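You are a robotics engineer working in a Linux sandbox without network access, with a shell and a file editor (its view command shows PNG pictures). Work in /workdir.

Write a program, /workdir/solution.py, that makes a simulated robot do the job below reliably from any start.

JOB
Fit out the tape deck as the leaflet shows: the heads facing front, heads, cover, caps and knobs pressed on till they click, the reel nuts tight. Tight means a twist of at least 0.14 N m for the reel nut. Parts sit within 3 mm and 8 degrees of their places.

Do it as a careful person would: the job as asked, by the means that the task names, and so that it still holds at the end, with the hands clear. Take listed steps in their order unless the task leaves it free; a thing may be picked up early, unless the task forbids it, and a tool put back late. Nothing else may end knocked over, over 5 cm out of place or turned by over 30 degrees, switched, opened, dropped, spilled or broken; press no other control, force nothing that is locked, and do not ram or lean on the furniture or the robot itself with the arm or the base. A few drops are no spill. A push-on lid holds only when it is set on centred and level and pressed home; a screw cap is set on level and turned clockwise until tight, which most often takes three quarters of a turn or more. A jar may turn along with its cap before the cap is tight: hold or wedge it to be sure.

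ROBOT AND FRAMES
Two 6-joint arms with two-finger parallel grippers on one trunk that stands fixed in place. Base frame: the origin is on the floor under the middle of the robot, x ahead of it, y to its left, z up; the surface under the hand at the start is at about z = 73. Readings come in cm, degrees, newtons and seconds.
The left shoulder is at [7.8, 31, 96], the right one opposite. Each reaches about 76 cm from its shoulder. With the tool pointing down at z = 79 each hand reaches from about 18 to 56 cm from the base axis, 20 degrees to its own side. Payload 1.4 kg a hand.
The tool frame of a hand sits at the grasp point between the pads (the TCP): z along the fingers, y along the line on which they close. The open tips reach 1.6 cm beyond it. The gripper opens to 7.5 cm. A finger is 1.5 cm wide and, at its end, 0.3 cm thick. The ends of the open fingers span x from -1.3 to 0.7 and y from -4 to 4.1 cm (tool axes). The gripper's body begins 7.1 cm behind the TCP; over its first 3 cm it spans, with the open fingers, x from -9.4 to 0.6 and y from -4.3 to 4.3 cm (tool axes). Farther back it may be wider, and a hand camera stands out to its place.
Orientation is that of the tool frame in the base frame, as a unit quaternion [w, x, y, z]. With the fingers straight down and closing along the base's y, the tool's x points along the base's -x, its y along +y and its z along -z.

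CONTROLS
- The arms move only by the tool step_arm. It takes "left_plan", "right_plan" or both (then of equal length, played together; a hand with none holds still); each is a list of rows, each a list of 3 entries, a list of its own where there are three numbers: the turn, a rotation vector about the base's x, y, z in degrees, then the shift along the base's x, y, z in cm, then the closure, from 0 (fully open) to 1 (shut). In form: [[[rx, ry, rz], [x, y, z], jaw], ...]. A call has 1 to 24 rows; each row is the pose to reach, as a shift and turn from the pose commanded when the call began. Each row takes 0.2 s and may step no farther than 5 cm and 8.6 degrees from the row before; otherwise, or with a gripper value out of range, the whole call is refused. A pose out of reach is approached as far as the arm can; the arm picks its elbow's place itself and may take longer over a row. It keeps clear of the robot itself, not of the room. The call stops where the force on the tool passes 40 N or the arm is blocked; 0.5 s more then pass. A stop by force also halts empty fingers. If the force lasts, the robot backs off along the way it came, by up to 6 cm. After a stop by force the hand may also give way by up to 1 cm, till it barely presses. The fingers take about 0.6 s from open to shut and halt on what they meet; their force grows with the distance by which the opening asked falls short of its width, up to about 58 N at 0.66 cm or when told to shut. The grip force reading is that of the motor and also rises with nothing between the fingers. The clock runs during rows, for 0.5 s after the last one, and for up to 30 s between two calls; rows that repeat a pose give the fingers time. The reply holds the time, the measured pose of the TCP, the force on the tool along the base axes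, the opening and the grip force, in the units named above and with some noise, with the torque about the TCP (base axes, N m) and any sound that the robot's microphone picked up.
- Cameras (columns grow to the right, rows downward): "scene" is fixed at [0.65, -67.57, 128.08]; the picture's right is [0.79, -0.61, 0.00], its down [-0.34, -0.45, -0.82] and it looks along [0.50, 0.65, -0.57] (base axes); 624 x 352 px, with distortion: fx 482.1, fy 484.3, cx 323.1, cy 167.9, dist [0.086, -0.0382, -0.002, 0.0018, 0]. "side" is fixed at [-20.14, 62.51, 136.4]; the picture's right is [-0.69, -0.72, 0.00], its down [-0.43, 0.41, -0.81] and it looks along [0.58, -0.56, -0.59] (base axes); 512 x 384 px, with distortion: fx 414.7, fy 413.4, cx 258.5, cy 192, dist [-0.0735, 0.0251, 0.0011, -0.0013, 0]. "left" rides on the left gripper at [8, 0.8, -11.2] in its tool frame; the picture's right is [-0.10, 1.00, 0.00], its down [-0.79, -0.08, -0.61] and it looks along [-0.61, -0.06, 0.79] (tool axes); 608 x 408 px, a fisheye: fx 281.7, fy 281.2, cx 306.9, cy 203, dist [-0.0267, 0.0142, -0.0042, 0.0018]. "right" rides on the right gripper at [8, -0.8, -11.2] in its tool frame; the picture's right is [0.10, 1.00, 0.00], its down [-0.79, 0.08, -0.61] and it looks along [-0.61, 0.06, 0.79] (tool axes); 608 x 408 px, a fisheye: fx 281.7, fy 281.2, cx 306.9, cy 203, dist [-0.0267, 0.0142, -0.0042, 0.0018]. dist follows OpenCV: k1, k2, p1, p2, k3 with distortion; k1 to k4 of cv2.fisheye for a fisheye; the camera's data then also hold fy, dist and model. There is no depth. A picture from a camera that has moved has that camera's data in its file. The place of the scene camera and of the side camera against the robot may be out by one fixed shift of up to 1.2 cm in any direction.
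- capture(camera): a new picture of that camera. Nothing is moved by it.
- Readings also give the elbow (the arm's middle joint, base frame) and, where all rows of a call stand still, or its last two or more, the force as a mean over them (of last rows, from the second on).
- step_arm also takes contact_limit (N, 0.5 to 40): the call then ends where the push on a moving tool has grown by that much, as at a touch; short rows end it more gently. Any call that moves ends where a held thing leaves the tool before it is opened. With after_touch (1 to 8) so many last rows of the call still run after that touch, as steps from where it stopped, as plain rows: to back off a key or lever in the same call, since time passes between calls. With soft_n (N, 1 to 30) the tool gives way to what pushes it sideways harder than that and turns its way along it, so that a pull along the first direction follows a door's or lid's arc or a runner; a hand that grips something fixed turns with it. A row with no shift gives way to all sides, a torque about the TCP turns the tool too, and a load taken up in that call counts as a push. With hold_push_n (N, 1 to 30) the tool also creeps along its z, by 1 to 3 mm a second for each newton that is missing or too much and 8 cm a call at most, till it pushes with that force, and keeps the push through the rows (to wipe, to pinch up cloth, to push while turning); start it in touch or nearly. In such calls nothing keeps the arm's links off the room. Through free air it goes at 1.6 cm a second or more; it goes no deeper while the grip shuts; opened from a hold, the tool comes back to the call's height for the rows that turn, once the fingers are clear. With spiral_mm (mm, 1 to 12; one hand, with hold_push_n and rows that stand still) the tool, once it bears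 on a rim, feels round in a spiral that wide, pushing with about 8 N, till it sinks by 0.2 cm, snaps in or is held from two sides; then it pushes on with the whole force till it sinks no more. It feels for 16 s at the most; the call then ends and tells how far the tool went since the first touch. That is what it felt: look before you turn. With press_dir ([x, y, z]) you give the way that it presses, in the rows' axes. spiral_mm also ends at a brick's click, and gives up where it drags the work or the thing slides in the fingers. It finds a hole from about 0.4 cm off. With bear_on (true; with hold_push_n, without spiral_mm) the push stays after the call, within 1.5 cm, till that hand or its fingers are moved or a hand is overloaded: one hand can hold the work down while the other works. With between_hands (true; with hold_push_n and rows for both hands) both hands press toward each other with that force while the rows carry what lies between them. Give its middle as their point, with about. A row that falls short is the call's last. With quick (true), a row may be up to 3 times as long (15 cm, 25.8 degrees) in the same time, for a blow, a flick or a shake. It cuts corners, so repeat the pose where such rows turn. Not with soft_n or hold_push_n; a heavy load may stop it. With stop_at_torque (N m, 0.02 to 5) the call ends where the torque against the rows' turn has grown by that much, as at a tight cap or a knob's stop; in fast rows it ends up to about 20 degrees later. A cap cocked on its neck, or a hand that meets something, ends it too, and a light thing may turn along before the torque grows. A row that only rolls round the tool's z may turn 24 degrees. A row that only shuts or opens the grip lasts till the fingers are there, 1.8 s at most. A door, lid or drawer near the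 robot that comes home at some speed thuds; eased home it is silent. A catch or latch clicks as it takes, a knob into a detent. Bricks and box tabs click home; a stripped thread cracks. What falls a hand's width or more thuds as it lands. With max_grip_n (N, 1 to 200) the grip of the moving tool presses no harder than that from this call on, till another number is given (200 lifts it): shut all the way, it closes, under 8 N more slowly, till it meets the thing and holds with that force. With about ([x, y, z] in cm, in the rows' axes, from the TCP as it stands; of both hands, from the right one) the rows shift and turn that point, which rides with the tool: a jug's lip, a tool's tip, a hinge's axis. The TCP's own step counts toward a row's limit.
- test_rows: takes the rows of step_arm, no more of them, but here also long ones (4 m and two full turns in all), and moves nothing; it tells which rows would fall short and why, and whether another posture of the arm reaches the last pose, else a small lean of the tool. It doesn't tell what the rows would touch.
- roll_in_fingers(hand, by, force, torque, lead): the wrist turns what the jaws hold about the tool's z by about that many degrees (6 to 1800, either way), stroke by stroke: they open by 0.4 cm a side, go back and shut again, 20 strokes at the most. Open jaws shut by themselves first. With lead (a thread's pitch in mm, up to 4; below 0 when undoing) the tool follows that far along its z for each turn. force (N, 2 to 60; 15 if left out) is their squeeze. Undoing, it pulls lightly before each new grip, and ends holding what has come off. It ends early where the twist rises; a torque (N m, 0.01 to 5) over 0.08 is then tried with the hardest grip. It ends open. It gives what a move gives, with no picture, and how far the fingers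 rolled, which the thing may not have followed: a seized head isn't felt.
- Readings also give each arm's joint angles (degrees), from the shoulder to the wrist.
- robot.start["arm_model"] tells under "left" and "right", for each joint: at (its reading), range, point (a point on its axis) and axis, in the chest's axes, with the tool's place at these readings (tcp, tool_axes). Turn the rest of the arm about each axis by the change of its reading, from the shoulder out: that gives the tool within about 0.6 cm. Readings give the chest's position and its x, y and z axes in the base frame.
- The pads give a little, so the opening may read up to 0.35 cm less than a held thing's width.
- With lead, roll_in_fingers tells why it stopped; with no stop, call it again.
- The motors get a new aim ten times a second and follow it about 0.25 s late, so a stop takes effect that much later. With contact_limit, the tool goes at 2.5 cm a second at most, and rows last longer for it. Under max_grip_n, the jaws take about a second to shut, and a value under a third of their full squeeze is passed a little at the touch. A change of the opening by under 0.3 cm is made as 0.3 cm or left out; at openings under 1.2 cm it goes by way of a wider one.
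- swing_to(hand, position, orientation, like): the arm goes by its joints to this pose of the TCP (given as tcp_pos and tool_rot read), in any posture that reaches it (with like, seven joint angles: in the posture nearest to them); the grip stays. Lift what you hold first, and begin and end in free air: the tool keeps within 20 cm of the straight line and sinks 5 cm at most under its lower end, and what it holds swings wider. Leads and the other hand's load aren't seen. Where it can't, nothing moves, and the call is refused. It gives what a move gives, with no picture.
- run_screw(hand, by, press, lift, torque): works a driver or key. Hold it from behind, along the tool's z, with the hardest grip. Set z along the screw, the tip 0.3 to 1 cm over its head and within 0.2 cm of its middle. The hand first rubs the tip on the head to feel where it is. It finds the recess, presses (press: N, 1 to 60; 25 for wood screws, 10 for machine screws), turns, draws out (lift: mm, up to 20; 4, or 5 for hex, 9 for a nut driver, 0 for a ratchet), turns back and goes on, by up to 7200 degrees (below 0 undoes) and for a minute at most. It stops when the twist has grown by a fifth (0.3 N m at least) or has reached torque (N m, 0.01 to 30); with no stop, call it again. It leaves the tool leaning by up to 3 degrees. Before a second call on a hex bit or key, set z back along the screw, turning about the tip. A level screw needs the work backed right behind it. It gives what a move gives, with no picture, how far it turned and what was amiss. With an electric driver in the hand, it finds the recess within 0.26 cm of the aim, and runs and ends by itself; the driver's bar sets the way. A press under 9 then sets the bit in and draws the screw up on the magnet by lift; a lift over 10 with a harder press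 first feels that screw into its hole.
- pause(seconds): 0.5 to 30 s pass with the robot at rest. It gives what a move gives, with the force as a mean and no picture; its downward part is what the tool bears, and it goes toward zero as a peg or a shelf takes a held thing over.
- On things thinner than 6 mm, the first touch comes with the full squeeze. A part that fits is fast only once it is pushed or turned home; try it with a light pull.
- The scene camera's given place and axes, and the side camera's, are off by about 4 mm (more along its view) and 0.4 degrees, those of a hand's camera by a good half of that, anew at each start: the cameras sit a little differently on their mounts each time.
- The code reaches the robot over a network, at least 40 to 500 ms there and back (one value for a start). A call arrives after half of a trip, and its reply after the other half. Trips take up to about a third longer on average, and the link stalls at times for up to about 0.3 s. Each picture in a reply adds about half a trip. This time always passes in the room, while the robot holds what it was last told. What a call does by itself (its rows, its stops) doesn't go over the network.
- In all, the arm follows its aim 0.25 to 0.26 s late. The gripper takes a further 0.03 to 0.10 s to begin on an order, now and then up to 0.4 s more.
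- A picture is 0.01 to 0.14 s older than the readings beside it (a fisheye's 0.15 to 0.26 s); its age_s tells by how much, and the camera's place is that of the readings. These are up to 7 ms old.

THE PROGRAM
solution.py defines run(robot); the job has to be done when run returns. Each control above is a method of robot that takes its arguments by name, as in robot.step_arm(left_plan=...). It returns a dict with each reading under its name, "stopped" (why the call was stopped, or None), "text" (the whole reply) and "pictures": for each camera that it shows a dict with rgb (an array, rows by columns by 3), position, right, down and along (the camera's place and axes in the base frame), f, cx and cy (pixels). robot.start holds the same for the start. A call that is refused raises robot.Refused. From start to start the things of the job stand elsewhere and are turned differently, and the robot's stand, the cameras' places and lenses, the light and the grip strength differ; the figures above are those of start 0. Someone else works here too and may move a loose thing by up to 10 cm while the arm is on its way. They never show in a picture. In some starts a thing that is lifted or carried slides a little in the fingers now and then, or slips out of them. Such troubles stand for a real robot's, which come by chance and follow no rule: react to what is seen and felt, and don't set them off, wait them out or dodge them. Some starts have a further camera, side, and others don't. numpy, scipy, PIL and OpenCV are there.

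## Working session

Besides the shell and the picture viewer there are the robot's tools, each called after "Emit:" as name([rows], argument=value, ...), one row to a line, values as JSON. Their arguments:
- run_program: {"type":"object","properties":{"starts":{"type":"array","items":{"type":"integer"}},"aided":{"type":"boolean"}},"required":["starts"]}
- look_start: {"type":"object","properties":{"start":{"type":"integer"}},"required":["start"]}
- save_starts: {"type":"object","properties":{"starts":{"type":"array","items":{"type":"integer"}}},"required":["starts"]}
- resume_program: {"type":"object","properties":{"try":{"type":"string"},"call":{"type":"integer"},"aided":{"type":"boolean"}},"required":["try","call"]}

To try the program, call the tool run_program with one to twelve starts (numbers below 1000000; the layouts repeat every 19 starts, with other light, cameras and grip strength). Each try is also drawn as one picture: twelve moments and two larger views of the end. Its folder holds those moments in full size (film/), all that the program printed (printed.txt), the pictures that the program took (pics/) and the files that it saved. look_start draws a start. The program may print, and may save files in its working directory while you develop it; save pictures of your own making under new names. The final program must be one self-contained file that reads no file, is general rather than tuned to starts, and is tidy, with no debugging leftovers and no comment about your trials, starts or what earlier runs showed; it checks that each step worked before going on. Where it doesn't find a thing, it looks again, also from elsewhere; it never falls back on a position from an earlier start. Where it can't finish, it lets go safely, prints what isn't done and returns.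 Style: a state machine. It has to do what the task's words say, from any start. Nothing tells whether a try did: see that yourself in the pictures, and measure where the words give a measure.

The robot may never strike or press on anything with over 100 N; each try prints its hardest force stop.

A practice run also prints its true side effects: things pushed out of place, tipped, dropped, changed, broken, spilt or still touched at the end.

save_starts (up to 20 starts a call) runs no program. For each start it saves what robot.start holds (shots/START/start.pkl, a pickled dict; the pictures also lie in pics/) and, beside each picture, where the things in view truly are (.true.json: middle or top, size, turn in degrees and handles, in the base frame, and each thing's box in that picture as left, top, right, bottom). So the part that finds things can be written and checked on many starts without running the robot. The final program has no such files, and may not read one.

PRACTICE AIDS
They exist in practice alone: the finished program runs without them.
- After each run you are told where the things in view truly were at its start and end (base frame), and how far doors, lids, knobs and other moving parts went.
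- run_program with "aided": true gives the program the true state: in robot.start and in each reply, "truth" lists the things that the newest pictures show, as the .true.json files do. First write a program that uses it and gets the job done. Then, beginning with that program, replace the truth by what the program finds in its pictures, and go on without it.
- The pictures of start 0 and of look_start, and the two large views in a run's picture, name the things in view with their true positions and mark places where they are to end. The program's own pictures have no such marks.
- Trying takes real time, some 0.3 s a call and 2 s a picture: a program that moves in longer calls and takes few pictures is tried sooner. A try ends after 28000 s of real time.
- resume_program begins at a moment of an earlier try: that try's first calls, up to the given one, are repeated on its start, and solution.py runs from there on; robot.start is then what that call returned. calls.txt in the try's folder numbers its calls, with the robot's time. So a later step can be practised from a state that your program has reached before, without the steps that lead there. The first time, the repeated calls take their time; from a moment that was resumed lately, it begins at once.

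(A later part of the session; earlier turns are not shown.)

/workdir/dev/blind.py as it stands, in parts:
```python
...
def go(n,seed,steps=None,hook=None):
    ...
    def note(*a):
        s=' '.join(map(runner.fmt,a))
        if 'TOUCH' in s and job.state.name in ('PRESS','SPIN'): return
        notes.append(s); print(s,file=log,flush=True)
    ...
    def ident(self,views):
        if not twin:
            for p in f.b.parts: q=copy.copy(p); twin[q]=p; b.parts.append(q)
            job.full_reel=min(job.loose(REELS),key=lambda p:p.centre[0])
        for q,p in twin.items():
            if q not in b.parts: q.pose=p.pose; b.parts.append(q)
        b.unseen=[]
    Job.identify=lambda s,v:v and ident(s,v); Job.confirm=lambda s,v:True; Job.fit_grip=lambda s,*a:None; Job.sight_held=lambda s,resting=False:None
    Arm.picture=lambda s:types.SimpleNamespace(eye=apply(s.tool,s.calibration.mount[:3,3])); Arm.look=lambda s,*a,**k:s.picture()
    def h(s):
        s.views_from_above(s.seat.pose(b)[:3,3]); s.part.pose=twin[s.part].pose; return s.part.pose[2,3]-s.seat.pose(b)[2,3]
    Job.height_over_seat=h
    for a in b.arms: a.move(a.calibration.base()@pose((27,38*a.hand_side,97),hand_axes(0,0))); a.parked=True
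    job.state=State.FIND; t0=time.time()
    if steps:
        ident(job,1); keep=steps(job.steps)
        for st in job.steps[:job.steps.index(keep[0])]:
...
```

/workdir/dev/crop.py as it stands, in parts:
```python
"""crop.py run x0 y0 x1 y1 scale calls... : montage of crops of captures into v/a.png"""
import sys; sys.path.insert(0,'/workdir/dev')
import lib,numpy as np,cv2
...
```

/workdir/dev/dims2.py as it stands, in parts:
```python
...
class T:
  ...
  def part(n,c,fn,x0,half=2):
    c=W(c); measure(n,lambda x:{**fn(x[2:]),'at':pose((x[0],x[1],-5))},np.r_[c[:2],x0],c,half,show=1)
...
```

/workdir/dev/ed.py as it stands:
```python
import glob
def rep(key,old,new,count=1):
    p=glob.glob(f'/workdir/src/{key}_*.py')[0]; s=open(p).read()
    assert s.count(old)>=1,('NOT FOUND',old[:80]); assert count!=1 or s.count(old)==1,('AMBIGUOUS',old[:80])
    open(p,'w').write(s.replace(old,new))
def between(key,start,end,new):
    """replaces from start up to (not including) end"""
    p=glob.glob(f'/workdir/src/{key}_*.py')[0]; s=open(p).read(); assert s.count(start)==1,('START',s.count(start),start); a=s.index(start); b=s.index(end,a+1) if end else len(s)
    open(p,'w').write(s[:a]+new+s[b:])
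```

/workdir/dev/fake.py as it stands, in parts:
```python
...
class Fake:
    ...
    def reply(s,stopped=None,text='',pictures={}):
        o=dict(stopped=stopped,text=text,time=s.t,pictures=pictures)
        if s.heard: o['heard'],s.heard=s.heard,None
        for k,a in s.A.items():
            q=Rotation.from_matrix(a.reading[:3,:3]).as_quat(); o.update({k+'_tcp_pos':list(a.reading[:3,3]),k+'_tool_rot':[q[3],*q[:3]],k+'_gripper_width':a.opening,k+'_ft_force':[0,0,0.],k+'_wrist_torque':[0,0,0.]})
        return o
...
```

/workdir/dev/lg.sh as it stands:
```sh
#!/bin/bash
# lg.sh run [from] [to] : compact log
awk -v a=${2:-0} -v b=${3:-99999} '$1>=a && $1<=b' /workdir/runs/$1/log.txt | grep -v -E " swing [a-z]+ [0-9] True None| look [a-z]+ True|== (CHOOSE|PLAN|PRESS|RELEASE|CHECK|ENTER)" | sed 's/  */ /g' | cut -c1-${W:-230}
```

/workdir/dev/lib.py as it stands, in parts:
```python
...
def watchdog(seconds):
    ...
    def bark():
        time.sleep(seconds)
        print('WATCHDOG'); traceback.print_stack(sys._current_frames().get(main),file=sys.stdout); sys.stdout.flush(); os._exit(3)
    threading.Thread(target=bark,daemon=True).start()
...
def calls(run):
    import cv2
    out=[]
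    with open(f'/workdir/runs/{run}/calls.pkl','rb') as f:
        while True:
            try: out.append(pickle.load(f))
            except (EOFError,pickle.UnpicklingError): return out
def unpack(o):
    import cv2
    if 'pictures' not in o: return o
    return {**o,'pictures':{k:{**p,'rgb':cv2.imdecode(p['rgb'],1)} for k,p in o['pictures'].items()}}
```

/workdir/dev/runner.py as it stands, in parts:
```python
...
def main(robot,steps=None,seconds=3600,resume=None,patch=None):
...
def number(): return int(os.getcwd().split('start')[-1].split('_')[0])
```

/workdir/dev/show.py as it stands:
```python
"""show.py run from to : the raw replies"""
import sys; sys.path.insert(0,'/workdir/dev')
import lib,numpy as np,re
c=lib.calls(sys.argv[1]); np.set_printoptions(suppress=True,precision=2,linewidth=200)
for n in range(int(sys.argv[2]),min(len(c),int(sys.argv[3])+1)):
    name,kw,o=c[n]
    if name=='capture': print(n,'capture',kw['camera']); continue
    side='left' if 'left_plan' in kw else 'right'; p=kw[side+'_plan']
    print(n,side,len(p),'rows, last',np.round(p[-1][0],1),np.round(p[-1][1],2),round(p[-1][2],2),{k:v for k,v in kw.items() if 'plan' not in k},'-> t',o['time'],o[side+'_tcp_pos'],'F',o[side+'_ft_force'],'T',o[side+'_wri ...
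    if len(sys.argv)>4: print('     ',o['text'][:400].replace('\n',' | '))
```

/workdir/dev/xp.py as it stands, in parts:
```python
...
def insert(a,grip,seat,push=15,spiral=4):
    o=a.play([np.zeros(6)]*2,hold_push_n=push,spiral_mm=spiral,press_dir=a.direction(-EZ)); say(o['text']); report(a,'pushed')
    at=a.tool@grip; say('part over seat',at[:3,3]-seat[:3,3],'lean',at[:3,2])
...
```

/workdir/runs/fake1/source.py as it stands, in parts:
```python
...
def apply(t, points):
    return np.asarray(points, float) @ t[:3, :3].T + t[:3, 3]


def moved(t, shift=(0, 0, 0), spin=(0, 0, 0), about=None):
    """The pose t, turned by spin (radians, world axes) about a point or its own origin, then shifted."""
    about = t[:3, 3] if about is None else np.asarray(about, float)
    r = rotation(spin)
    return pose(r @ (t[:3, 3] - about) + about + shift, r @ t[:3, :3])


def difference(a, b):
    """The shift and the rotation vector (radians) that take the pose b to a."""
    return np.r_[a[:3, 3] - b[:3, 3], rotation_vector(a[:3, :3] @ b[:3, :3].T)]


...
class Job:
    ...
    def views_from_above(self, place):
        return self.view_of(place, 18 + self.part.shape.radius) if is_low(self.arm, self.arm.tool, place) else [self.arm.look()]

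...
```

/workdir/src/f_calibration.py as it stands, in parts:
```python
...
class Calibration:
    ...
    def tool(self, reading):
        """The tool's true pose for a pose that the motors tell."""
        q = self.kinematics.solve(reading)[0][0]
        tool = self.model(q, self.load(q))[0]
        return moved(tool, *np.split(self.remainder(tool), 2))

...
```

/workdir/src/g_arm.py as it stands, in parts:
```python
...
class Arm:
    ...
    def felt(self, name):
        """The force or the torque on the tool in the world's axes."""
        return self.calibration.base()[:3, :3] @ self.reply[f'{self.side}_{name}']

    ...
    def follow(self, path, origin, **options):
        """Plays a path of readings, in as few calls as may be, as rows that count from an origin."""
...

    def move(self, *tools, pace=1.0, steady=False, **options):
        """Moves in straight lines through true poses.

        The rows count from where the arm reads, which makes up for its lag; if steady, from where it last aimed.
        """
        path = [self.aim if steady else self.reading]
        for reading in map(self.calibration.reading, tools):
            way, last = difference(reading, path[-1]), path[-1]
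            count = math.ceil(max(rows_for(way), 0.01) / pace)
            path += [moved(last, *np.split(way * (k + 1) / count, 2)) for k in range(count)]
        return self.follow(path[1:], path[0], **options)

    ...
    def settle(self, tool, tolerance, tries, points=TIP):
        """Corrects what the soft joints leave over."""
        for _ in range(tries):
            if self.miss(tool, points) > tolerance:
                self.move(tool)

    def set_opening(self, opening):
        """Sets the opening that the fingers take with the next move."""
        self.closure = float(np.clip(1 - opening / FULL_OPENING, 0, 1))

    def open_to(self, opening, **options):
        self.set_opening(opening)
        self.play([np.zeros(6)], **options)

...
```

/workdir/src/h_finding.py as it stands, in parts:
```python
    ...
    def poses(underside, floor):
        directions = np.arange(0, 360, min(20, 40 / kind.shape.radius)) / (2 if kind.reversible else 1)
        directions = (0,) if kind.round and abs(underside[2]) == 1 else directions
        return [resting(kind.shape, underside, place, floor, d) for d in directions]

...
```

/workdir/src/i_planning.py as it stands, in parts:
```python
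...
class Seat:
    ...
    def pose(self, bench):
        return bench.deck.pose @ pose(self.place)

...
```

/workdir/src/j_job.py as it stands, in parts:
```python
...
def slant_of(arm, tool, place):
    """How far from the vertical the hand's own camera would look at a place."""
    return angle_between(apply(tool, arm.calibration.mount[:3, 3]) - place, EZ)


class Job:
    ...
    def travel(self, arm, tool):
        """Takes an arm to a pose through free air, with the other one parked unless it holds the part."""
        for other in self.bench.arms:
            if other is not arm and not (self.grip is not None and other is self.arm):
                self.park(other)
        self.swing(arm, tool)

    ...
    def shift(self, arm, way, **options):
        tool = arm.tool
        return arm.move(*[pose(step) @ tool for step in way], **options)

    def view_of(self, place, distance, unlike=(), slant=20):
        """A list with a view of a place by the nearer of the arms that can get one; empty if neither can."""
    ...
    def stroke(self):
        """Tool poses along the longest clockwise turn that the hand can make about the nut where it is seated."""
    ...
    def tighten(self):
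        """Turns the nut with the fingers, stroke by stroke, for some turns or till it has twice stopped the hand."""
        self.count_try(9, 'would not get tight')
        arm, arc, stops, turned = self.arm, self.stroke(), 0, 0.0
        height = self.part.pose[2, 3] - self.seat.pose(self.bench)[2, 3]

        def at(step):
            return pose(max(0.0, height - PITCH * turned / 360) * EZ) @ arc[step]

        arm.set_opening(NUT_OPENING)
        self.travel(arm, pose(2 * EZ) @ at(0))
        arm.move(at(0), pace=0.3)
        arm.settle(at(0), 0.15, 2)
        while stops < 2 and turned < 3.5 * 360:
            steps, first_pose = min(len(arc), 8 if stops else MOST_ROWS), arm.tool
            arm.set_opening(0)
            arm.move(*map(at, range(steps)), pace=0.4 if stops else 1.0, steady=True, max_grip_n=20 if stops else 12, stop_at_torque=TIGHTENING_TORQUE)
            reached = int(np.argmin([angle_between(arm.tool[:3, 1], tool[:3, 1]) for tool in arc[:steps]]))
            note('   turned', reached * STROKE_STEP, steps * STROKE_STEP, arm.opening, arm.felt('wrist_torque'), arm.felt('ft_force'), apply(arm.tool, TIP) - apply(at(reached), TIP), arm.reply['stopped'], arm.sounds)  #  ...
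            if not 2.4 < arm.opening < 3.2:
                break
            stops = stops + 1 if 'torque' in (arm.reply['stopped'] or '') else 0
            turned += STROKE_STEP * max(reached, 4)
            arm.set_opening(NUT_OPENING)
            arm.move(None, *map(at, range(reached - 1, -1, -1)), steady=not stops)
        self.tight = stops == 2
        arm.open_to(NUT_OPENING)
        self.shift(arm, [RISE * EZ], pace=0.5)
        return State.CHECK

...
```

```bash
cd /workdir; cat > /tmp/e2.py <<'E'
import sys; sys.path.insert(0,'/workdir/dev')
from ed import *
rep('g','''    def move(self, *tools, pace=1.0, steady=False, **options):
        """Moves in straight lines through true poses.
''','''    def move(self, *tools, pace=1.0, steady=False, wait=False, **options):
        """Moves in straight lines through true poses, if wanted after waiting for the fingers.
''')
rep('g','return self.follow(path[1:], path[0], **options)','return self.follow(path[not wait:], path[0], **options)')
between('j','        while stops < 2 and turned','        self.tight = stops','''        while True:
            steps = range(begin + 1, min(len(arc), begin + 9) if stops else len(arc))
            arm.set_opening(0)
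            arm.move(*map(at, steps), pace=0.55 if stops else 1.06, steady=True, wait=True, max_grip_n=20 if stops else 12, stop_at_torque=TIGHTENING_TORQUE)
            reached = int(np.argmax(arc[:, :3, 1] @ arm.tool[:3, 1]))
            note('   turned', (reached - begin) * STROKE_STEP, len(steps) * STROKE_STEP, arm.opening, arm.felt('wrist_torque'), arm.felt('ft_force'), apply(arm.tool, TIP) - apply(at(reached), TIP), arm.reply['stopped'], arm.sounds)  # dev
            gripped = 2.4 < arm.opening < 3.2
            stops = stops + 1 if gripped and 'torque' in (arm.reply['stopped'] or '') else 0
            turned += STROKE_STEP * max(reached - begin, 3)
            if stops == 2 or turned > 3.3 * 360 or not gripped:
                break
            begin = max(0, reached - 6) if stops else 0
            arm.set_opening(NUT_OPENING)
            arm.move(*map(at, range(reached, begin - 1, -1)[reached > 0:]), pace=1.06, steady=not arm.reply['stopped'], wait=True)
''')
rep('j','arm, arc, stops, turned = self.arm, self.stroke(), 0, 0.0','arm, arc, begin, stops, turned = self.arm, self.stroke(), 0, 0, 0.0')
s=open('/workdir/dev/blind.py').read()
s=s.replace("def h(s):\n        s.views_from_above(s.seat.pose(b)[:3,3]);","def h(s,most):\n        place=s.seat.pose(b)[:3,3]\n        if not STEEP<slant_of(s.arm,s.arm.tool,place+s.part.shape.high[2]*EZ)<FLAT: s.view_of(place,18+s.part.shape.radius,(),40)\n        pass;")
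s=s.replace("('PRESS','SPIN')","('PRESS',)").replace("Arm.picture=lambda s:types.SimpleNamespace(","Arm.picture=lambda s:types.SimpleNamespace(tool=s.tool,placed=True,")
open('/workdir/dev/blind.py','w').write(s)
s=open('/workdir/dev/lib.py').read()
s=s.replace("print('WATCHDOG'); traceback.print_stack(sys._current_frames().get(main),file=sys.stdout);","print('WATCHDOG',[f.name for f in traceback.extract_stack(sys._current_frames().get(main)) if '/src/' in f.filename]);")
open('/workdir/dev/lib.py','w').write(s)
E
python /tmp/e2.py; (timeout 500 python dev/blind.py 's[8:]' 1 0 1 3 4 5 8 > /tmp/b1 2>&1 & timeout 500 python dev/blind.py 's[8:]' 1 10 11 12 15 17 > /tmp/b2 2>&1; wait); cat /tmp/b1 /tmp/b2 | cut -c1-200; for n in 0 1 3 4 5 8 10 11 12 15 17; do echo $n $(grep turned runs/blind$n/log.txt | awk '{print $3}' | uniq -c | tr -s ' \n' ' '); done
```

```text
0 The tape deck is fitted out.
   robot 369 real 25
1 The tape deck is fitted out.
   robot 375 real 24
3 The tape deck is fitted out.
   robot 375 real 25
4 The tape deck is fitted out.
   robot 382 real 26
5 The tape deck is fitted out.
   robot 371 real 24
8 The tape deck is fitted out.
   robot 381 real 20
10 The tape deck is fitted out.
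   robot 356 real 23
11 The tape deck is fitted out.
   robot 385 real 25
12 The tape deck is fitted out.
   robot 385 real 25
15 The tape deck is fitted out.
   robot 380 real 23
17 The tape deck is fitted out.
   robot 407 real 25
0 13 181.70 1 63.20 16 142.20 1 63.20
1 13 181.70 1 63.20 18 126.40 1 63.20
3 21 110.60 1 63.20 18 126.40 1 63.20
4 18 126.40 1 63.20 24 94.80 1 63.20
5 18 126.40 1 63.20 18 126.40 1 63.20
8 13 181.70 1 63.20 13 181.70 1 63.20
10 16 142.20 1 63.20 15 158.00 1 63.20
11 13 181.70 1 63.20 21 110.60 1 63.20
12 13 181.70 1 63.20 13 181.70 1 63.20
15 16 142.20 1 63.20 24 94.80 1 63.20
17 24 94.80 1 63.20 29 79.00 1 63.20
```

```bash
cd /workdir; cat > solution.py <<'E'
import sys; sys.path.insert(0,'/workdir/dev')
import runner
def patch(m):
    m.MOST_SETBACKS=4
    np=m.np; fin=m.Job.finish
    def finish(job):
        if job.seat is not None and job.seat.kind is m.NUTS and job.seat.done:
            arm,arc=job.arm,job.stroke()
            for grip,n in ((20,10),(200,14)):
                arm.set_opening(4.4); job.travel(arm,m.pose(2*m.EZ)@arc[0]); arm.move(arc[0],pace=.3); arm.settle(arc[0],.15,2); arm.open_to(0,max_grip_n=grip); s=arm.tool
                m.note('   EXP shut',grip,arm.opening,arm.felt('wrist_torque'))
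                for k in range(1,n+1):
                    a=arc[k//2] if k%2==0 else m.moved(arc[k//2],*np.split(m.difference(arc[k//2+1],arc[k//2])/2,2))
                    arm.move(a,steady=True); m.note('   EXP',k*3.95,np.degrees(m.difference(arm.tool,s)[5]),arm.opening,arm.felt('wrist_torque'),arm.reply['stopped'],arm.sounds)
                    if 'crack' in arm.sounds or arm.reply['stopped']: break
                arm.open_to(4.4); job.shift(arm,[3*m.EZ],pace=.5)
        fin(job)
    if runner.number()%2: m.Job.finish=finish
def run(robot): runner.main(robot,None,2500,patch=patch)
E
```

```text
(no output)
```

Emit:
run_program(starts=[174,169,153,159])

```text
start 174: the program ran to its end; ended at 551 s after 176 calls; force stops 0; side effects: none; picture: runs/017_start174/film.png
truly, at the start (base frame, cm): tape deck middle [54.4, -7.3, 78.7], turned -90.0 degrees; reel table middle [64.4, 16.2, 74.7], turned -90.0 degrees; full tape reel middle [62.4, 28.2, 77.7], turned -90.0 degrees; reel table middle [64.4, -30.8, 74.7], turned -90.0 degrees; empty tape reel middle [62.4, -42.8, 77.7], turned -90.0 degrees; guide roller middle [48.2, 37.1, 73.8], turned 94.0 degrees; guide roller middle [38.0, -16.7, 74.3], turned -112.0 degrees; pinch roller middle [48.3, -40.0, 74.7], turned -30.0 degrees; capstan sleeve middle [52.8, -34.8, 75.0], turned 83.0 degrees; reel nut middle [56.9, 15.5, 74.7], turned -90.0 degrees; reel nut middle [56.9, -30.1, 74.7], turned -90.0 degrees; roller cap middle [49.9, 20.7, 74.7], turned -90.0 degrees; roller cap middle [43.7, -29.5, 74.7], turned -90.0 degrees; roller cap middle [43.7, -35.3, 74.7], turned -90.0 degrees; control knob middle [49.9, 26.5, 74.7], turned -90.0 degrees; control knob middle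 [49.9, 32.3, 74.7], turned -90.0 degrees
truly, at the end (base frame, cm): tape deck middle [54.4, -7.3, 78.7], turned -90.0 degrees; reel table middle [64.4, 16.2, 74.7], turned -90.0 degrees; full tape reel middle [62.4, 28.2, 77.7], turned -88.0 degrees; reel table middle [64.4, -30.8, 74.7], turned -90.0 degrees; empty tape reel middle [62.4, -42.8, 77.7], turned -90.0 degrees; guide roller middle [48.2, 37.1, 73.8], turned 94.0 degrees; guide roller middle [38.0, -16.7, 74.3], turned -112.0 degrees; pinch roller middle [48.3, -40.0, 74.7], turned -31.0 degrees; capstan sleeve middle [52.8, -34.8, 75.0], turned 83.0 degrees; reel nut middle [56.9, 15.5, 74.7], turned -90.0 degrees; reel nut middle [56.9, -30.1, 74.7], turned -90.0 degrees; roller cap middle [49.9, 20.7, 74.7], turned -90.0 degrees; roller cap middle [43.7, -29.5, 74.7], turned -90.0 degrees; roller cap middle [43.7, -35.3, 74.7], turned -90.0 degrees; control knob middle [49.9, 26.5, 74.7], turned -90.0 degrees; control knob middle [49.9, 32.3, 74.7], turned -90.0 degrees
Not done: erase head, record head, play head, capstan sleeve, pinch roller, left guide roller, right guide roller, cap of the pinch roller, cap of the left guide roller, cap of the right guide roller, head cover, knob 1, knob 2, knob 3, left reel table, right reel table, full reel, empty reel, left reel nut, right reel nut. The last trouble: no way was found to take the erase head.
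real 1067 cpu 274 calls 176

start 169: the program did not end by itself; ended at 804 s after 495 calls; force stops 0; side effects: transport play is still touched; picture: runs/017_start169/film.png
truly, at the start (base frame, cm): tape deck middle [59.4, 2.7, 78.7], turned -90.0 degrees; reel table middle [70.2, 28.6, 74.7], turned 179.0 degrees; full tape reel middle [67.4, 38.2, 77.7], turned -90.0 degrees; reel table middle [69.4, -20.8, 74.7], turned -90.0 degrees; empty tape reel middle [67.4, -32.8, 77.7], turned -90.0 degrees; guide roller middle [42.9, 43.0, 74.3], turned -156.0 degrees; guide roller middle [41.6, -27.8, 73.8], turned 172.0 degrees; pinch roller middle [49.3, -31.1, 74.7], turned 58.0 degrees; capstan sleeve middle [44.6, -21.1, 75.0], turned -30.0 degrees; reel nut middle [61.9, 25.5, 74.7], turned -90.0 degrees; reel nut middle [60.0, -22.0, 74.7], turned 61.0 degrees; roller cap middle [54.9, 30.7, 74.7], turned -90.0 degrees; roller cap middle [48.7, -19.5, 74.7], turned -90.0 degrees; roller cap middle [48.7, -25.3, 74.7], turned -90.0 degrees; control knob middle [54.9, 36.5, 74.7], turned -90.0 degrees; control knob middle [54.9, 42.3, 74.7], turned -90.0 degrees
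truly, at the end (base frame, cm): tape deck middle [59.5, 2.8, 78.7], turned -90.0 degrees; reel table middle [70.3, 28.7, 74.7], turned 179.0 degrees; full tape reel middle [67.5, 38.3, 77.7], turned -90.0 degrees; reel table middle [69.5, -20.7, 74.7], turned -90.0 degrees; empty tape reel middle [67.5, -32.7, 77.7], turned -90.0 degrees; guide roller middle [42.9, 43.1, 74.2], turned -155.0 degrees; guide roller middle [41.6, -27.8, 73.8], turned 172.0 degrees; pinch roller middle [49.4, -31.0, 74.7], turned 58.0 degrees; capstan sleeve middle [44.7, -21.0, 75.0], turned -30.0 degrees; reel nut middle [62.0, 25.6, 74.7], turned -90.0 degrees; reel nut middle [60.1, -21.9, 74.7], turned 61.0 degrees; roller cap middle [55.0, 30.8, 74.7], turned -90.0 degrees; roller cap middle [48.8, -19.4, 74.7], turned -90.0 degrees; roller cap middle [48.8, -25.2, 74.7], turned -90.0 degrees; control knob middle [55.0, 36.6, 74.7], turned -90.0 degrees; control knob middle [55.0, 42.4, 74.7], turned -90.0 degrees
WATCHDOG ['run', 'enter', 'sight_held', 'look', 'picture']

start 153: the program ran to its end; ended at 1166 s after 636 calls; force stops 0; side effects: none; picture: runs/017_start153/film.png
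truly, at the start (base frame, cm): tape deck middle [49.4, 7.7, 78.7], turned -90.0 degrees; reel table middle [59.6, 34.5, 74.7], turned 7.0 degrees; full tape reel middle [57.4, 43.2, 77.7], turned -90.0 degrees; reel table middle [44.7, -23.7, 74.7], turned 119.0 degrees; empty tape reel middle [57.4, -27.8, 77.7], turned -90.0 degrees; guide roller middle [31.7, 46.0, 73.8], turned 113.0 degrees; guide roller middle [37.2, -37.8, 73.8], turned 51.0 degrees; pinch roller middle [45.6, -15.4, 74.7], turned 78.0 degrees; capstan sleeve middle [34.6, -15.0, 75.0], turned 58.0 degrees; reel nut middle [51.9, 30.5, 74.7], turned -90.0 degrees; reel nut middle [51.9, -15.1, 74.7], turned -90.0 degrees; roller cap middle [43.6, 35.1, 74.7], turned -89.0 degrees; roller cap middle [38.7, -14.5, 74.7], turned -90.0 degrees; roller cap middle [38.7, -20.3, 74.7], turned -90.0 degrees; control knob middle [43.1, 39.9, 74.7], turned 141.0 degrees; control knob middle [44.9, 47.3, 74.7], turned -90.0 degrees
truly, at the end (base frame, cm): tape deck middle [49.4, 7.7, 78.7], turned -90.0 degrees; reel table middle [54.4, 16.1, 80.0], turned 50.0 degrees; full tape reel middle [54.4, 16.2, 81.4], turned -139.0 degrees; reel table middle [54.4, -0.8, 80.0], turned 95.0 degrees; empty tape reel middle [54.4, -0.8, 81.4], turned -66.0 degrees; guide roller middle [44.9, 21.7, 80.1], turned 83.0 degrees; guide roller middle [44.9, -6.5, 80.1], turned 99.0 degrees; pinch roller middle [42.2, -1.7, 80.1], turned 64.0 degrees; capstan sleeve middle [44.8, -1.7, 80.4], turned 87.0 degrees; reel nut middle [54.4, 16.2, 82.9], turned -104.0 degrees; reel nut middle [54.4, -0.8, 82.9], turned -82.0 degrees; roller cap middle [44.9, 21.7, 81.7], turned -120.0 degrees; roller cap middle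 [42.2, -1.7, 81.7], turned -75.0 degrees; roller cap middle [44.9, -6.5, 81.7], turned -75.0 degrees; control knob middle [39.2, 12.7, 80.2], turned 110.0 degrees; control knob middle [39.2, 21.7, 80.2], turned -137.0 degrees
The tape deck is fitted out.
real 2446 cpu 79 calls 636

start 159: the program did not end by itself; ended at 1079 s after 752 calls; force stops 0; side effects: none; picture: runs/017_start159/film.png
truly, at the start (base frame, cm): tape deck middle [54.4, -7.3, 78.7], turned -90.0 degrees; reel table middle [63.4, 19.5, 74.7], turned -10.0 degrees; full tape reel middle [62.4, 28.2, 77.7], turned -90.0 degrees; reel table middle [66.1, -33.5, 74.7], turned -43.0 degrees; empty tape reel middle [62.4, -42.8, 77.7], turned -90.0 degrees; guide roller middle [36.6, 29.3, 74.1], turned 91.0 degrees; guide roller middle [49.9, -29.5, 74.7], turned -90.0 degrees; pinch roller middle [42.1, -40.8, 74.7], turned 93.0 degrees; capstan sleeve middle [46.4, -43.2, 75.0], turned 152.0 degrees; reel nut middle [56.9, 15.5, 74.7], turned -90.0 degrees; reel nut middle [56.9, -30.1, 74.7], turned -90.0 degrees; roller cap middle [47.9, 22.2, 74.7], turned 54.0 degrees; roller cap middle [43.7, -29.5, 74.7], turned -90.0 degrees; roller cap middle [43.7, -35.3, 74.7], turned -90.0 degrees; control knob middle [49.9, 26.5, 74.7], turned -90.0 degrees; control knob middle [48.8, 33.6, 74.7], turned 145.0 degrees
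truly, at the end (base frame, cm): tape deck middle [54.5, -7.3, 78.7], turned -90.0 degrees; reel table middle [59.4, 1.2, 80.0], turned 30.0 degrees; full tape reel middle [59.7, 26.6, 77.2], turned -86.0 degrees; reel table middle [59.5, -15.7, 80.0], turned -71.0 degrees; empty tape reel middle [62.4, -42.9, 77.7], turned -83.0 degrees; guide roller middle [50.0, 6.7, 80.1], turned 112.0 degrees; guide roller middle [50.0, -21.5, 80.1], turned -75.0 degrees; pinch roller middle [47.3, -16.7, 80.1], turned 119.0 degrees; capstan sleeve middle [49.9, -16.7, 80.4], turned 169.0 degrees; reel nut middle [57.0, 15.5, 74.7], turned -90.0 degrees; reel nut middle [57.0, -30.1, 74.7], turned -90.0 degrees; roller cap middle [50.0, 6.7, 81.7], turned 28.0 degrees; roller cap middle [47.3, -16.7, 81.7], turned -76.0 degrees; roller cap middle [50.0, -21.5, 81.7], turned -60.0 degrees; control knob middle [44.3, -2.3, 80.2], turned -135.0 degrees; control knob middle [44.3, 6.7, 80.2], turned 114.0 degrees
WATCHDOG ['run', 'find', 'identify', 'two_views', 'view_of', 'travel', 'swing', 'swing', 'follow', 'play']
```

```bash
cd /workdir; n=$(grep -m1 "== PICK left reel nut" runs/017_start153/log.txt | awk '{print $1}'); W=150 dev/lg.sh 017_start153 $n | grep -E "turned|height|EXP|==" | sed 's/stopped by//' | awk 'NR<8 || NR>12' | head -90;  grep "== CHOOSE" runs/017_start153/log.txt | awk '{printf "%s ", $NF}'
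```

```text
 455 height [.00 .00 -.08] [.51 -.29 -.00] 1.16
 455 == PICK left reel nut t 677.60
 473 height [.01 .00 .78] [.21 -.48 -.00] 1.08
 473 == TIGHTEN left reel nut t 703.50
 478 turned 181.70 181.70 2.94 [-.09 .07 .05] [2.1 9.0 3.2] [.08 .12 .18] None 
 482 turned 181.70 181.70 2.92 [.09 .05 .12] [-.50 -1.9 -.23] [.05 .08 -.09] None 
 486 turned 181.70 181.70 2.92 [.03 .03 .10] [-2.7 -11.3 -.20] [-.02 .08 .12] None 
 505 == TIGHTEN left reel nut t 808.50
 510 turned 181.70 181.70 2.85 [-.05 .03 .08] [.00 .18 1.3] [.05 .03 -.11] None 
 514 turned 181.70 181.70 2.83 [-.03 .06 .06] [-1.5 -9.9 1.1] [-.00 .03 -.11] None 
 518 turned 181.70 181.70 2.78 [.01 -.01 .07] [2.2 3.4 .76] [.03 .02 -.17] None 
 522 turned 181.70 181.70 2.76 [.06 .01 .09] [-.89 -6.2 -.11] [-.03 .02 .02] None 
 525 turned 165.90 181.70 2.78 [-.01 .00 -.01] [-1.7 -7.7 .16] [.05 .05 -.02] stopped in row 23 (left hand): the torque grew by the amount asked; the 
 527 turned 0.00 63.20 2.81 [-.04 -.03 .04] [2.6 7.6 2.2] [.09 -.01 -.16] stopped in row 4 (left hand): the torque grew by the amount asked; the comma
 530 height [.00 -.00 .00] [.16 .20 .00] 0.97
 530 == PICK right reel nut t 893.30
 548 height [.01 -.01 .78] [-.58 -.46 .00] 1.02
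 548 == TIGHTEN right reel nut t 918.90
 551 turned 126.40 126.40 2.94 [.05 -.03 .09] [6.8 -6.6 -3.5] [-.28 .01 .01] None 
 553 turned 126.40 126.40 2.76 [-.00 .08 .09] [7.7 -7.3 -1.6] [-.35 -.04 -.06] None 
 555 turned 126.40 126.40 2.83 [-.01 .08 .08] [8.2 -6.4 -5.0] [-.32 .07 -.09] None 
 557 turned 126.40 126.40 2.90 [.00 .01 .10] [7.2 -7.2 -3.4] [-.31 .02 -.04] None 
 559 turned 126.40 126.40 2.94 [-.08 -.02 .12] [2.7 -1.1 -2.4] [-.35 .02 .04] None 
 561 turned 126.40 126.40 2.74 [.13 .11 .08] [8.6 -5.6 -2.9] [-.24 .18 -.02] None 
 563 turned 126.40 126.40 2.83 [.01 .03 .14] [9.3 -6.3 -5.5] [-.33 .05 -.20] None 
 565 turned 126.40 126.40 2.90 [.01 .05 .07] [6.5 -5.4 -.50] [-.30 .04 .06] None 
 567 turned 126.40 126.40 2.94 [.01 -.08 .10] [8.2 -8.0 -1.5] [-.29 .07 .05] None 
 569 turned 126.40 126.40 2.74 [.04 -.00 .08] [8.4 -6.0 -3.2] [-.27 .15 -.01] None 
 572 height [-.00 -.00 .26] [-.04 .30 .00] 0.28
 574 height [.01 .00 .32] [-.18 -.19 .00] 0.77
 574 == TIGHTEN right reel nut t 1025.70
 580 turned 126.40 126.40 2.78 [-.01 .12 .12] [5.4 -5.1 -2.3] [-.45 -.18 -.32] None 
 582 turned 126.40 126.40 2.85 [-.03 .03 .07] [7.2 -4.9 -2.1] [-.31 -.01 -.08] None 
 584 turned 126.40 126.40 2.92 [-.22 -.12 -.06] [-6.7 7.7 1.0] [-.29 .07 -.06] None 
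 586 turned 126.40 126.40 2.92 [.06 .05 .11] [8.0 -7.4 -4.0] [-.29 -.02 -.20] None 
 588 turned 126.40 126.40 2.74 [-.01 .05 .11] [6.5 -6.0 -1.3] [-.25 .01 -.01] None 
 590 turned 126.40 126.40 2.85 [-.19 -.02 .14] [-7.1 7.2 3.1] [-.28 .05 -.10] None 
 592 turned 126.40 126.40 2.92 [-.02 -.03 .10] [6.4 -5.7 -1.9] [-.29 .02 -.13] None 
 594 turned 63.20 126.40 2.78 [.06 .02 .00] [-.50 .47 1.6] [.05 -.04 -.20] stopped in row 11 (right hand): the torque grew by the amount asked; the co
 596 turned 0.00 63.20 2.74 [.07 .07 -.05] [2.9 -6.2 -2.3] [-.22 .07 .11] stopped in row 4 (right hand): the torque grew by the amount asked; the comm
 599 height [.01 -.01 .13] [-.47 -.77 .00] 0.96
 599 == FINISH right reel nut t 1117.40
 602 EXP shut 20 2.92 [-.01 -.08 -.00]
 603 EXP 3.95 -3.20 2.92 [-.07 .04 .17] None 
 604 EXP 7.90 -7.49 2.88 [.01 .05 .01] None 
 605 EXP 11.85 -11.65 2.83 [.13 .13 -.01] None 
 606 EXP 15.80 -15.92 2.74 [.12 .03 .00] None 
 607 EXP 19.75 -18.76 2.74 [-.09 .02 .20] None 
 608 EXP 23.70 -21.99 2.74 [.01 .00 .47] None 
 609 EXP 27.65 -25.67 2.78 [.02 -.06 .44] None 
 610 EXP 31.60 -29.92 2.83 [.03 .08 .42] None 
 611 EXP 35.55 -34.26 2.85 [-.06 -.01 .38] None 
 612 EXP 39.50 -37.85 2.88 [.03 -.09 .37] None 
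 619 EXP shut 200 2.88 [.03 .16 -.03]
 620 EXP 3.95 -3.11 2.88 [-.15 -.04 .31] None 
 621 EXP 7.90 -7.19 2.83 [-.09 -.00 .19] None 
 622 EXP 11.85 -11.36 2.78 [.02 .03 .00] None 
 623 EXP 15.80 -15.90 2.71 [.02 -.02 -.08] None 
 624 EXP 19.75 -18.63 2.69 [-.24 -.03 .39] None 
 625 EXP 23.70 -20.70 2.69 [.01 .01 .78] None 
 626 EXP 27.65 -23.97 2.76 [-.27 .00 1.0] None 
 627 EXP 31.60 -28.21 2.81 [-.22 -.00 .83] None 
 628 EXP 35.55 -32.50 2.85 [-.13 -.13 .73] None 
 629 EXP 39.50 -37.01 2.88 [-.25 .01 .65] None 
 630 EXP 43.45 -41.29 2.90 [-.18 .02 .51] None 
 631 EXP 47.40 -45.42 2.88 [-.08 -.03 .34] None 
 632 EXP 51.35 -50.28 2.85 [-.04 -.04 .26] None 
 633 EXP 55.30 -54.18 2.81 [.01 -.08 .14] None 
47.40 93.10 121.10 149.20 171.70 208.10 232.40 246.20 271.70 297.50 322.90 350.50 414.40 441.60 465.40 490.20 541.30 568.70 621.70 677.60 893.30 1117.40 
```

```bash
cd /workdir; W=330 dev/lg.sh 017_start174 | grep -v -E "^ *[0-9]+ (swing)" | head -40
```

```text
 0 == ORIENT None t 0.00
 9 == FIND None t 10.30
 28 look left False [146 170] [100 213] [.04 .01 -.01]
 33 found ((reel table [23.3 -9.9 .80] 1.02 0) (knob [-39.6 -10.7 .82] 1.51 0) (knob [-33.8 -4.4 .82] 1.48 0) (knob [-39.6 -4.4 .82] 1.45 0) (record head [-28.1 -10.9 1.7] 1.13 0) (erase head [-22.3 -10.9 1.7] 1.12 0))
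 33 doubtful ((reel [-35.6 8.0 3.8] 0.74 0) (reel [35.2 -8.0 3.8] 0.55 0) (reel [44.8 -.63 2.6] 0.47 28) (cover [40.5 -7.5 1.6] 0.86 0) (cover [40.5 -7.5 1.6] 0.86 0) (cover [-40.3 7.5 1.6] 0.79 0) (cover [40.5 -7.5 1.6] 0.79 0) (cover [-40.3 8.0 1.6] 0.60 0) (cover [-40.3 8.0 1.6] 0.60 0) (reel table [23.3 -9.9 .80] 1.02 0) (re
 37 closer reel table 1.10 [23.3 -9.9 .80] 0.00
 41 look left False [109 109] [74 177] [.10 -.06 .08]
 43 closer play head 1.07 [-33.9 -10.9 1.7] 0.00
 47 closer cap 1.31 [-28.0 -4.5 .77] 0.00
 52 look left False [99 209] [125 199] [-.04 .09 -.13]
 52 closer pinch roller 0.17 [21.8 -1.4 1.5] 90.00
 56 closer reel nut 0.93 [-22.8 2.5 .85] 0.00
 62 closer cap 1.27 [28.0 4.4 .77] 0.00
 66 look left False [167 167] [62 159] [.03 .07 .12]
 68 closer guide roller 1.53 [-44.4 -6.3 -.32] 0.85
 68 closer cover 0.00 [40.5 -7.5 3.3] 0.00
 68 closer cover 0.00 [40.5 -7.5 3.3] 0.00
 72 closer guide roller 1.16 [9.4 -16.4 .35] 27.92
 76 closer pinch roller 1.15 [32.6 -6.1 .75] 0.00
 82 look right False [49 149] [0 0] [.08 .11 -.07]
 82 closer cover 1.16 [-40.3 7.4 1.6] 0.00
 87 closer reel nut 1.05 [22.7 -2.5 .85] 0.00
 91 closer reel 0.11 [-32.7 11.1 3.8] 0.00
 95 closer capstan sleeve 1.19 [-27.5 1.6 1.1] 0.00
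 99 closer cap 1.29 [-22.3 10.7 .77] 0.00
 103 closer reel 1.37 [35.3 -8.0 3.8] 0.00
 103 closer reel 0.00 [44.8 -.63 3.2] 0.00
 107 look left False [75 87] [132 206] [.05 .03 .06]
 110 look left False [79 121] [73 144] [-.02 .19 .09]
 120 look left False [113 150] [102 199] [.10 .05 .04]
 123 look left False [137 179] [116 195] [.02 .12 .08]
 130 found ()
 130 doubtful ()
 130 plan erase head inf ()
 130 !! TROUBLE Trouble('no way was found to take the erase head')
 130 == RECOVER erase head t 338.50
 131 == FIND erase head t 349.50
 137 look left False [166 166] [135 211] [.23 -.10 -.06]
 137 found ((reel [-35.6 7.9 3.8] 1.53 0))
 137 doubtful ((erase head [-22.2 -10.8 1.7] 0.95 0) (erase head [-22.4 6.9 1.7] 0.72 0) (erase head [-42.6 -7.4 1.7] 0.55 0) (erase head [-10.9 -10.1 6.0] 0.52 89) (erase head [-49.2 -10.2 1.7] 0.49 0) (erase head [11.1 -5.8 6.0] 0.47 90))
```

```bash
cd /workdir; sed -n 128,254p src/f_calibration.py; head -12 runs/017_start174/log.txt | cut -c1-150; python dev/show.py 017_start174 1 9 | cut -c1-50
```

```text
class Fix:
    """A camera's pose as a picture shows it, with the deck's place on the mat."""
    camera: np.ndarray
    information: np.ndarray
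    deck: np.ndarray
    deck_doubt: np.ndarray
    on_mat: np.ndarray  # of the bold marks in sight: how many were found, and how many there are
    on_deck: np.ndarray

    @property
    def found(self):
        return self.on_mat[0] + self.on_deck[0]

    def sound(self):
        return self.found > max(30, 0.45 * self.on_mat[1] + 0.8 * self.on_deck[1]) and self.on_deck[0] > 0.75 * self.on_deck[1] - 15


def locate(view, doubt, things, deck_at, deck_doubt, with_mat=True, start=np.zeros(6)):
    """Fits the camera's pose, from a start beside the expected one, and the deck's x, y and heading to their marks."""
    view, expected = copy.copy(view), view.camera
    marks = placed(deck_at, DECK_MARKS)
    if with_mat:
        facing_away = np.sum((view.eye - MAT_EDGE[:, :3]) * cross(MAT_EDGE[:, 3:6], EZ), axis=1) < -1
        marks = np.vstack([marks, MAT_RIM, MAT_LINES, MAT_EDGE[facing_away]])
    of_deck = np.arange(len(marks)) < len(DECK_MARKS)
    range_ = length(marks[:, :3] - view.eye)
    keep = (range_ < 55) & (view.eye[2] - marks[:, 2] > 0.1 * range_) & view.shows(marks[:, :3], things, 0.2)
    marks, of_deck, range_ = marks[keep], of_deck[keep], range_[keep]
    bold = marks[:, 9] == 0
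    stiffness = np.zeros((9, 9))
    stiffness[:6, :6], stiffness[6:, 6:] = np.linalg.inv(doubt), np.linalg.inv(deck_doubt)
    spread_cm = math.sqrt(np.trace(doubt[:3, :3]) + (np.trace(deck_doubt[:2, :2]) if of_deck.any() else 0))
    reach = np.clip(2.5 * view.focal[0] * (spread_cm / 22 + math.sqrt(np.trace(doubt[3:, 3:]))), 3, 16)
    motion, information, good = np.r_[start, 0, 0, 0], np.zeros((9, 9)), np.zeros(len(marks), bool)
    view.camera = moved(expected, start[:3], start[3:])

    def deck_motion():
        return moved(deck_at, (*motion[6:8], 0), motion[8] * EZ) @ inverse(deck_at)

    for reach in np.r_[np.geomspace(reach, 2, 2 + int(math.log2(reach / 2) * 1.5)), 1.5] if bold.sum() > 10 else ():
        used = np.ones(len(marks), bool) if reach < 5 else bold
        now = np.where(of_deck[:, None], placed(deck_motion(), marks), marks)
        normals, weights = view.match(now[used], reach)
        for scale in np.geomspace(max(0.5, reach / 2), max(0.5, reach / 6), 4):
            points = np.where(of_deck[:, None], apply(deck_motion(), marks[:, :3]), marks[:, :3])[used]
            misfit, slope = view.misfit(points, normals)
            by_deck = np.c_[slope[:, :2], cross(points - deck_at[:3, 3], slope)[:, 2]] * of_deck[used, None]
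            jacobian = np.c_[-slope, -cross(points - view.eye, slope), by_deck]
            weighted = jacobian.T * weights * robust_weights(misfit, scale) * 0.15
            information = weighted @ jacobian
            motion = motion - np.linalg.solve(information + stiffness, weighted @ misfit + stiffness @ motion)
            turned = moved(expected, motion[:3], motion[3:6])
            normals, view.camera = normals @ view.camera[:3, :3] @ turned[:3, :3].T, turned
        good[used] = (weights > 0.3) & (abs(misfit) < 0.6 + 0.025 * view.focal[0] / range_[used])
    shared = information[:6, 6:] @ np.linalg.solve(information[6:, 6:] + stiffness[6:, 6:], information[6:, :6])
    return Fix(view.camera, information[:6, :6] - shared, deck_motion() @ deck_at, np.linalg.inv(information + stiffness)[6:, 6:],
               *(np.array([(good & bold & of).sum(), (bold & of).sum()]) for of in (~of_deck, of_deck)))


def locate_surely(view, doubt, things, deck_at, deck_doubt):
    """Like locate; while too few marks are found, it tries again with more doubt and from other likely poses."""
    fix = locate(view, doubt, things, deck_at, deck_doubt)
    if fix.on_deck[0] < 0.8 * fix.on_deck[1] - 30:
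        deck_doubt = deck_doubt + np.diag([0.15, 0.15, 0.3 * DEGREE]) ** 2
    wider, widest = (4 * doubt + np.diag(size / LEVERS) ** 2 for size in (0.2, 0.8))
    sizes, ways = np.linalg.eigh(wider * np.outer(LEVERS, LEVERS))
    starts = [f * math.sqrt(sizes[k]) * ways[:, k] / LEVERS for k in (5, 4, 3) for f in (0.8, -0.8)]
    for doubt, start in [(wider, np.zeros(6)), (widest, np.zeros(6))] + [(wider, start) for start in starts]:
        if fix.found > 0.6 * fix.on_mat[1] + 0.9 * fix.on_deck[1]:
            break
        other = locate(view, doubt, things, deck_at, deck_doubt, start=start)
        fix = other if other.found > 1.03 * fix.found else fix
    return fix


def find_rectangles(feature, xs, ys, half, band):
    """Poses of rectangles that have much of a feature inside and little just outside, the best ones first."""
    step = xs[1] - xs[0]
    pad = int((math.hypot(*half) + band) / step) + 2
    feature = np.pad(feature, pad, constant_values=np.nan).astype(np.float32)
    outline = rectangle(-half[0], half[0], -half[1], half[1], 0, 2.0)
    outward = band * cross(outline[:, 3:], EZ)
    inside = grid(spread(1 - half[0], half[0] - 1, 4), spread(1 - half[1], half[1] - 1, 4), (0,)).reshape(-1, 3)

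    def at(points, angle):
        cells = np.round(points @ turn(EZ, angle).T / step).astype(int) + pad
        return np.array([feature[i:i + len(xs), j:j + len(ys)] for i, j, _ in cells])

    found = []
    for angle in range(0, 180, 3):
        score = np.nansum(at(outline[:, :3] - outward, angle) - at(outline[:, :3] + outward, angle), axis=0)
        score = cv2.GaussianBlur(score + np.nansum(at(inside, angle) - 0.7, axis=0), (0, 0), 0.7 * band / step)
        i, j = np.unravel_index(np.argmax(score), score.shape)
        found.append((score[i, j], pose((xs[i], ys[j], 0), turn(EZ, angle))))
    scores = np.array([score for score, _ in found])
    peaks = (scores >= np.roll(scores, 1)) & (scores >= np.roll(scores, -1))
    return [found[k][1] for k in np.lexsort((-scores, ~peaks))]


def find_deck(view, doubt):
    """Finds the deck, whose plate is a bright rectangle, in a view whose world is the base frame."""
    xs, ys = np.arange(20, 76, 0.7), np.arange(-45, 45, 0.7)
    points = grid(xs, ys, (MAT_HEIGHT + PLATE_Z,)).reshape(-1, 3)
    brightness = np.where(view.shows(points, margin=0.5), np.log(sample(view.colour, view.pixels(points)).mean(1) + 8), np.nan)
    bright = np.clip((brightness - np.nanpercentile(brightness, 95) + 0.75) / 0.3, 0, 1).reshape(len(xs), len(ys))
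    rectangles = find_rectangles(bright, xs, ys, PLATE, 1.2)[:4]
    for shift, rough, flip in itertools.product([0 * EX, EX, -EX, EY, -EY], rectangles, (0, 180)):
        at = pose((0, 0, MAT_HEIGHT + PLATE_Z)) @ rough @ pose(1.5 * shift, turn(EZ, flip))
        fix = locate(view, doubt, [Thing('deck', DECK, at)], at, 1e-8 * np.eye(3), with_mat=False)
        if fix.on_deck[0] > max(120, 0.72 * fix.on_deck[1]):
            return fix
    return None


def find_mat(view, deck_at):
    """The pose of the mat under the deck, by its pale rim, in a view whose world is the base frame."""
    rim = rectangle(*(np.outer(np.add(MAT_INNER, MAT_OUTER) / 2, (-1, 1)).ravel()), 0, 2.0)
    across = 0.8 * cross(rim[:, 3:], EZ)
    shifts = grid(spread(-3.2, 3.2, 0.25), spread(-2, 2, 0.2), (0,)).reshape(-1, 3) @ turn(EZ, 90)
    red, choices = np.log(view.colour[..., 0] + 8), []
    for angle in spread(-104, -76, 0.4):
        at = pose(deck_at[:3, 3] - PLATE_Z * EZ, turn(EZ, angle))
        shown = view.shows(apply(at, rim[:, :3]), [Thing('deck', DECK, deck_at)], 0.5)
        inner, middle, outer = (sample(red, view.pixels(apply(at, (rim[:, :3] + k * across)[shown]) + shifts[:, None])) for k in (-1, 0, 1))
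        scores = np.clip(middle - np.maximum(inner, outer), -0.1, 0.6).sum(1)
        choices.append((scores.max() - 0.3 * length(shifts[np.argmax(scores)]), pose(shifts[np.argmax(scores)]) @ at))
    return max(choices, key=lambda choice: choice[0])[1]
   0 == ORIENT None t 0.00
   5    look left True [141 142] [125 164] [.08 -.03 .04]
   9    look right True [104 126] [294 302] [-.03 .01 -.02]
   9 == FIND None t 10.30
  10    swing right 2 True None [-.51 -.14 .13]
  11    swing left 1 True None [.17 .40 -.13]
  12    look left True [112 172] [81 83] [.27 -.58 .07]
  13    swing left 1 True None [-.19 -.52 -.30]
  14    look left True [81 179] [59 64] [.16 -.13 .17]
  15    swing left 1 True None [-.30 .25 .34]
  17    swing right 2 True None [.35 .15 .22]
  18    look right True [134 202] [19 19] [-.03 -.25 .11]
1 left 1 rows, last [ 0.1 -1.6 -0.2] [-3.07  0.03 
2 right 2 rows, last [-0.1 -1.1 -0.2] [-5.32 -2.15
3 left 6 rows, last [ -1.6  -5.6 -14.9] [  9.76 -2
4 capture left
5 capture left
6 left 6 rows, last [ 1.8  4.7 14.3] [-9.2  24.08 
7 right 6 rows, last [ 1.5 -5.2 15.2] [10.   24.07
8 capture right
9 capture right
```

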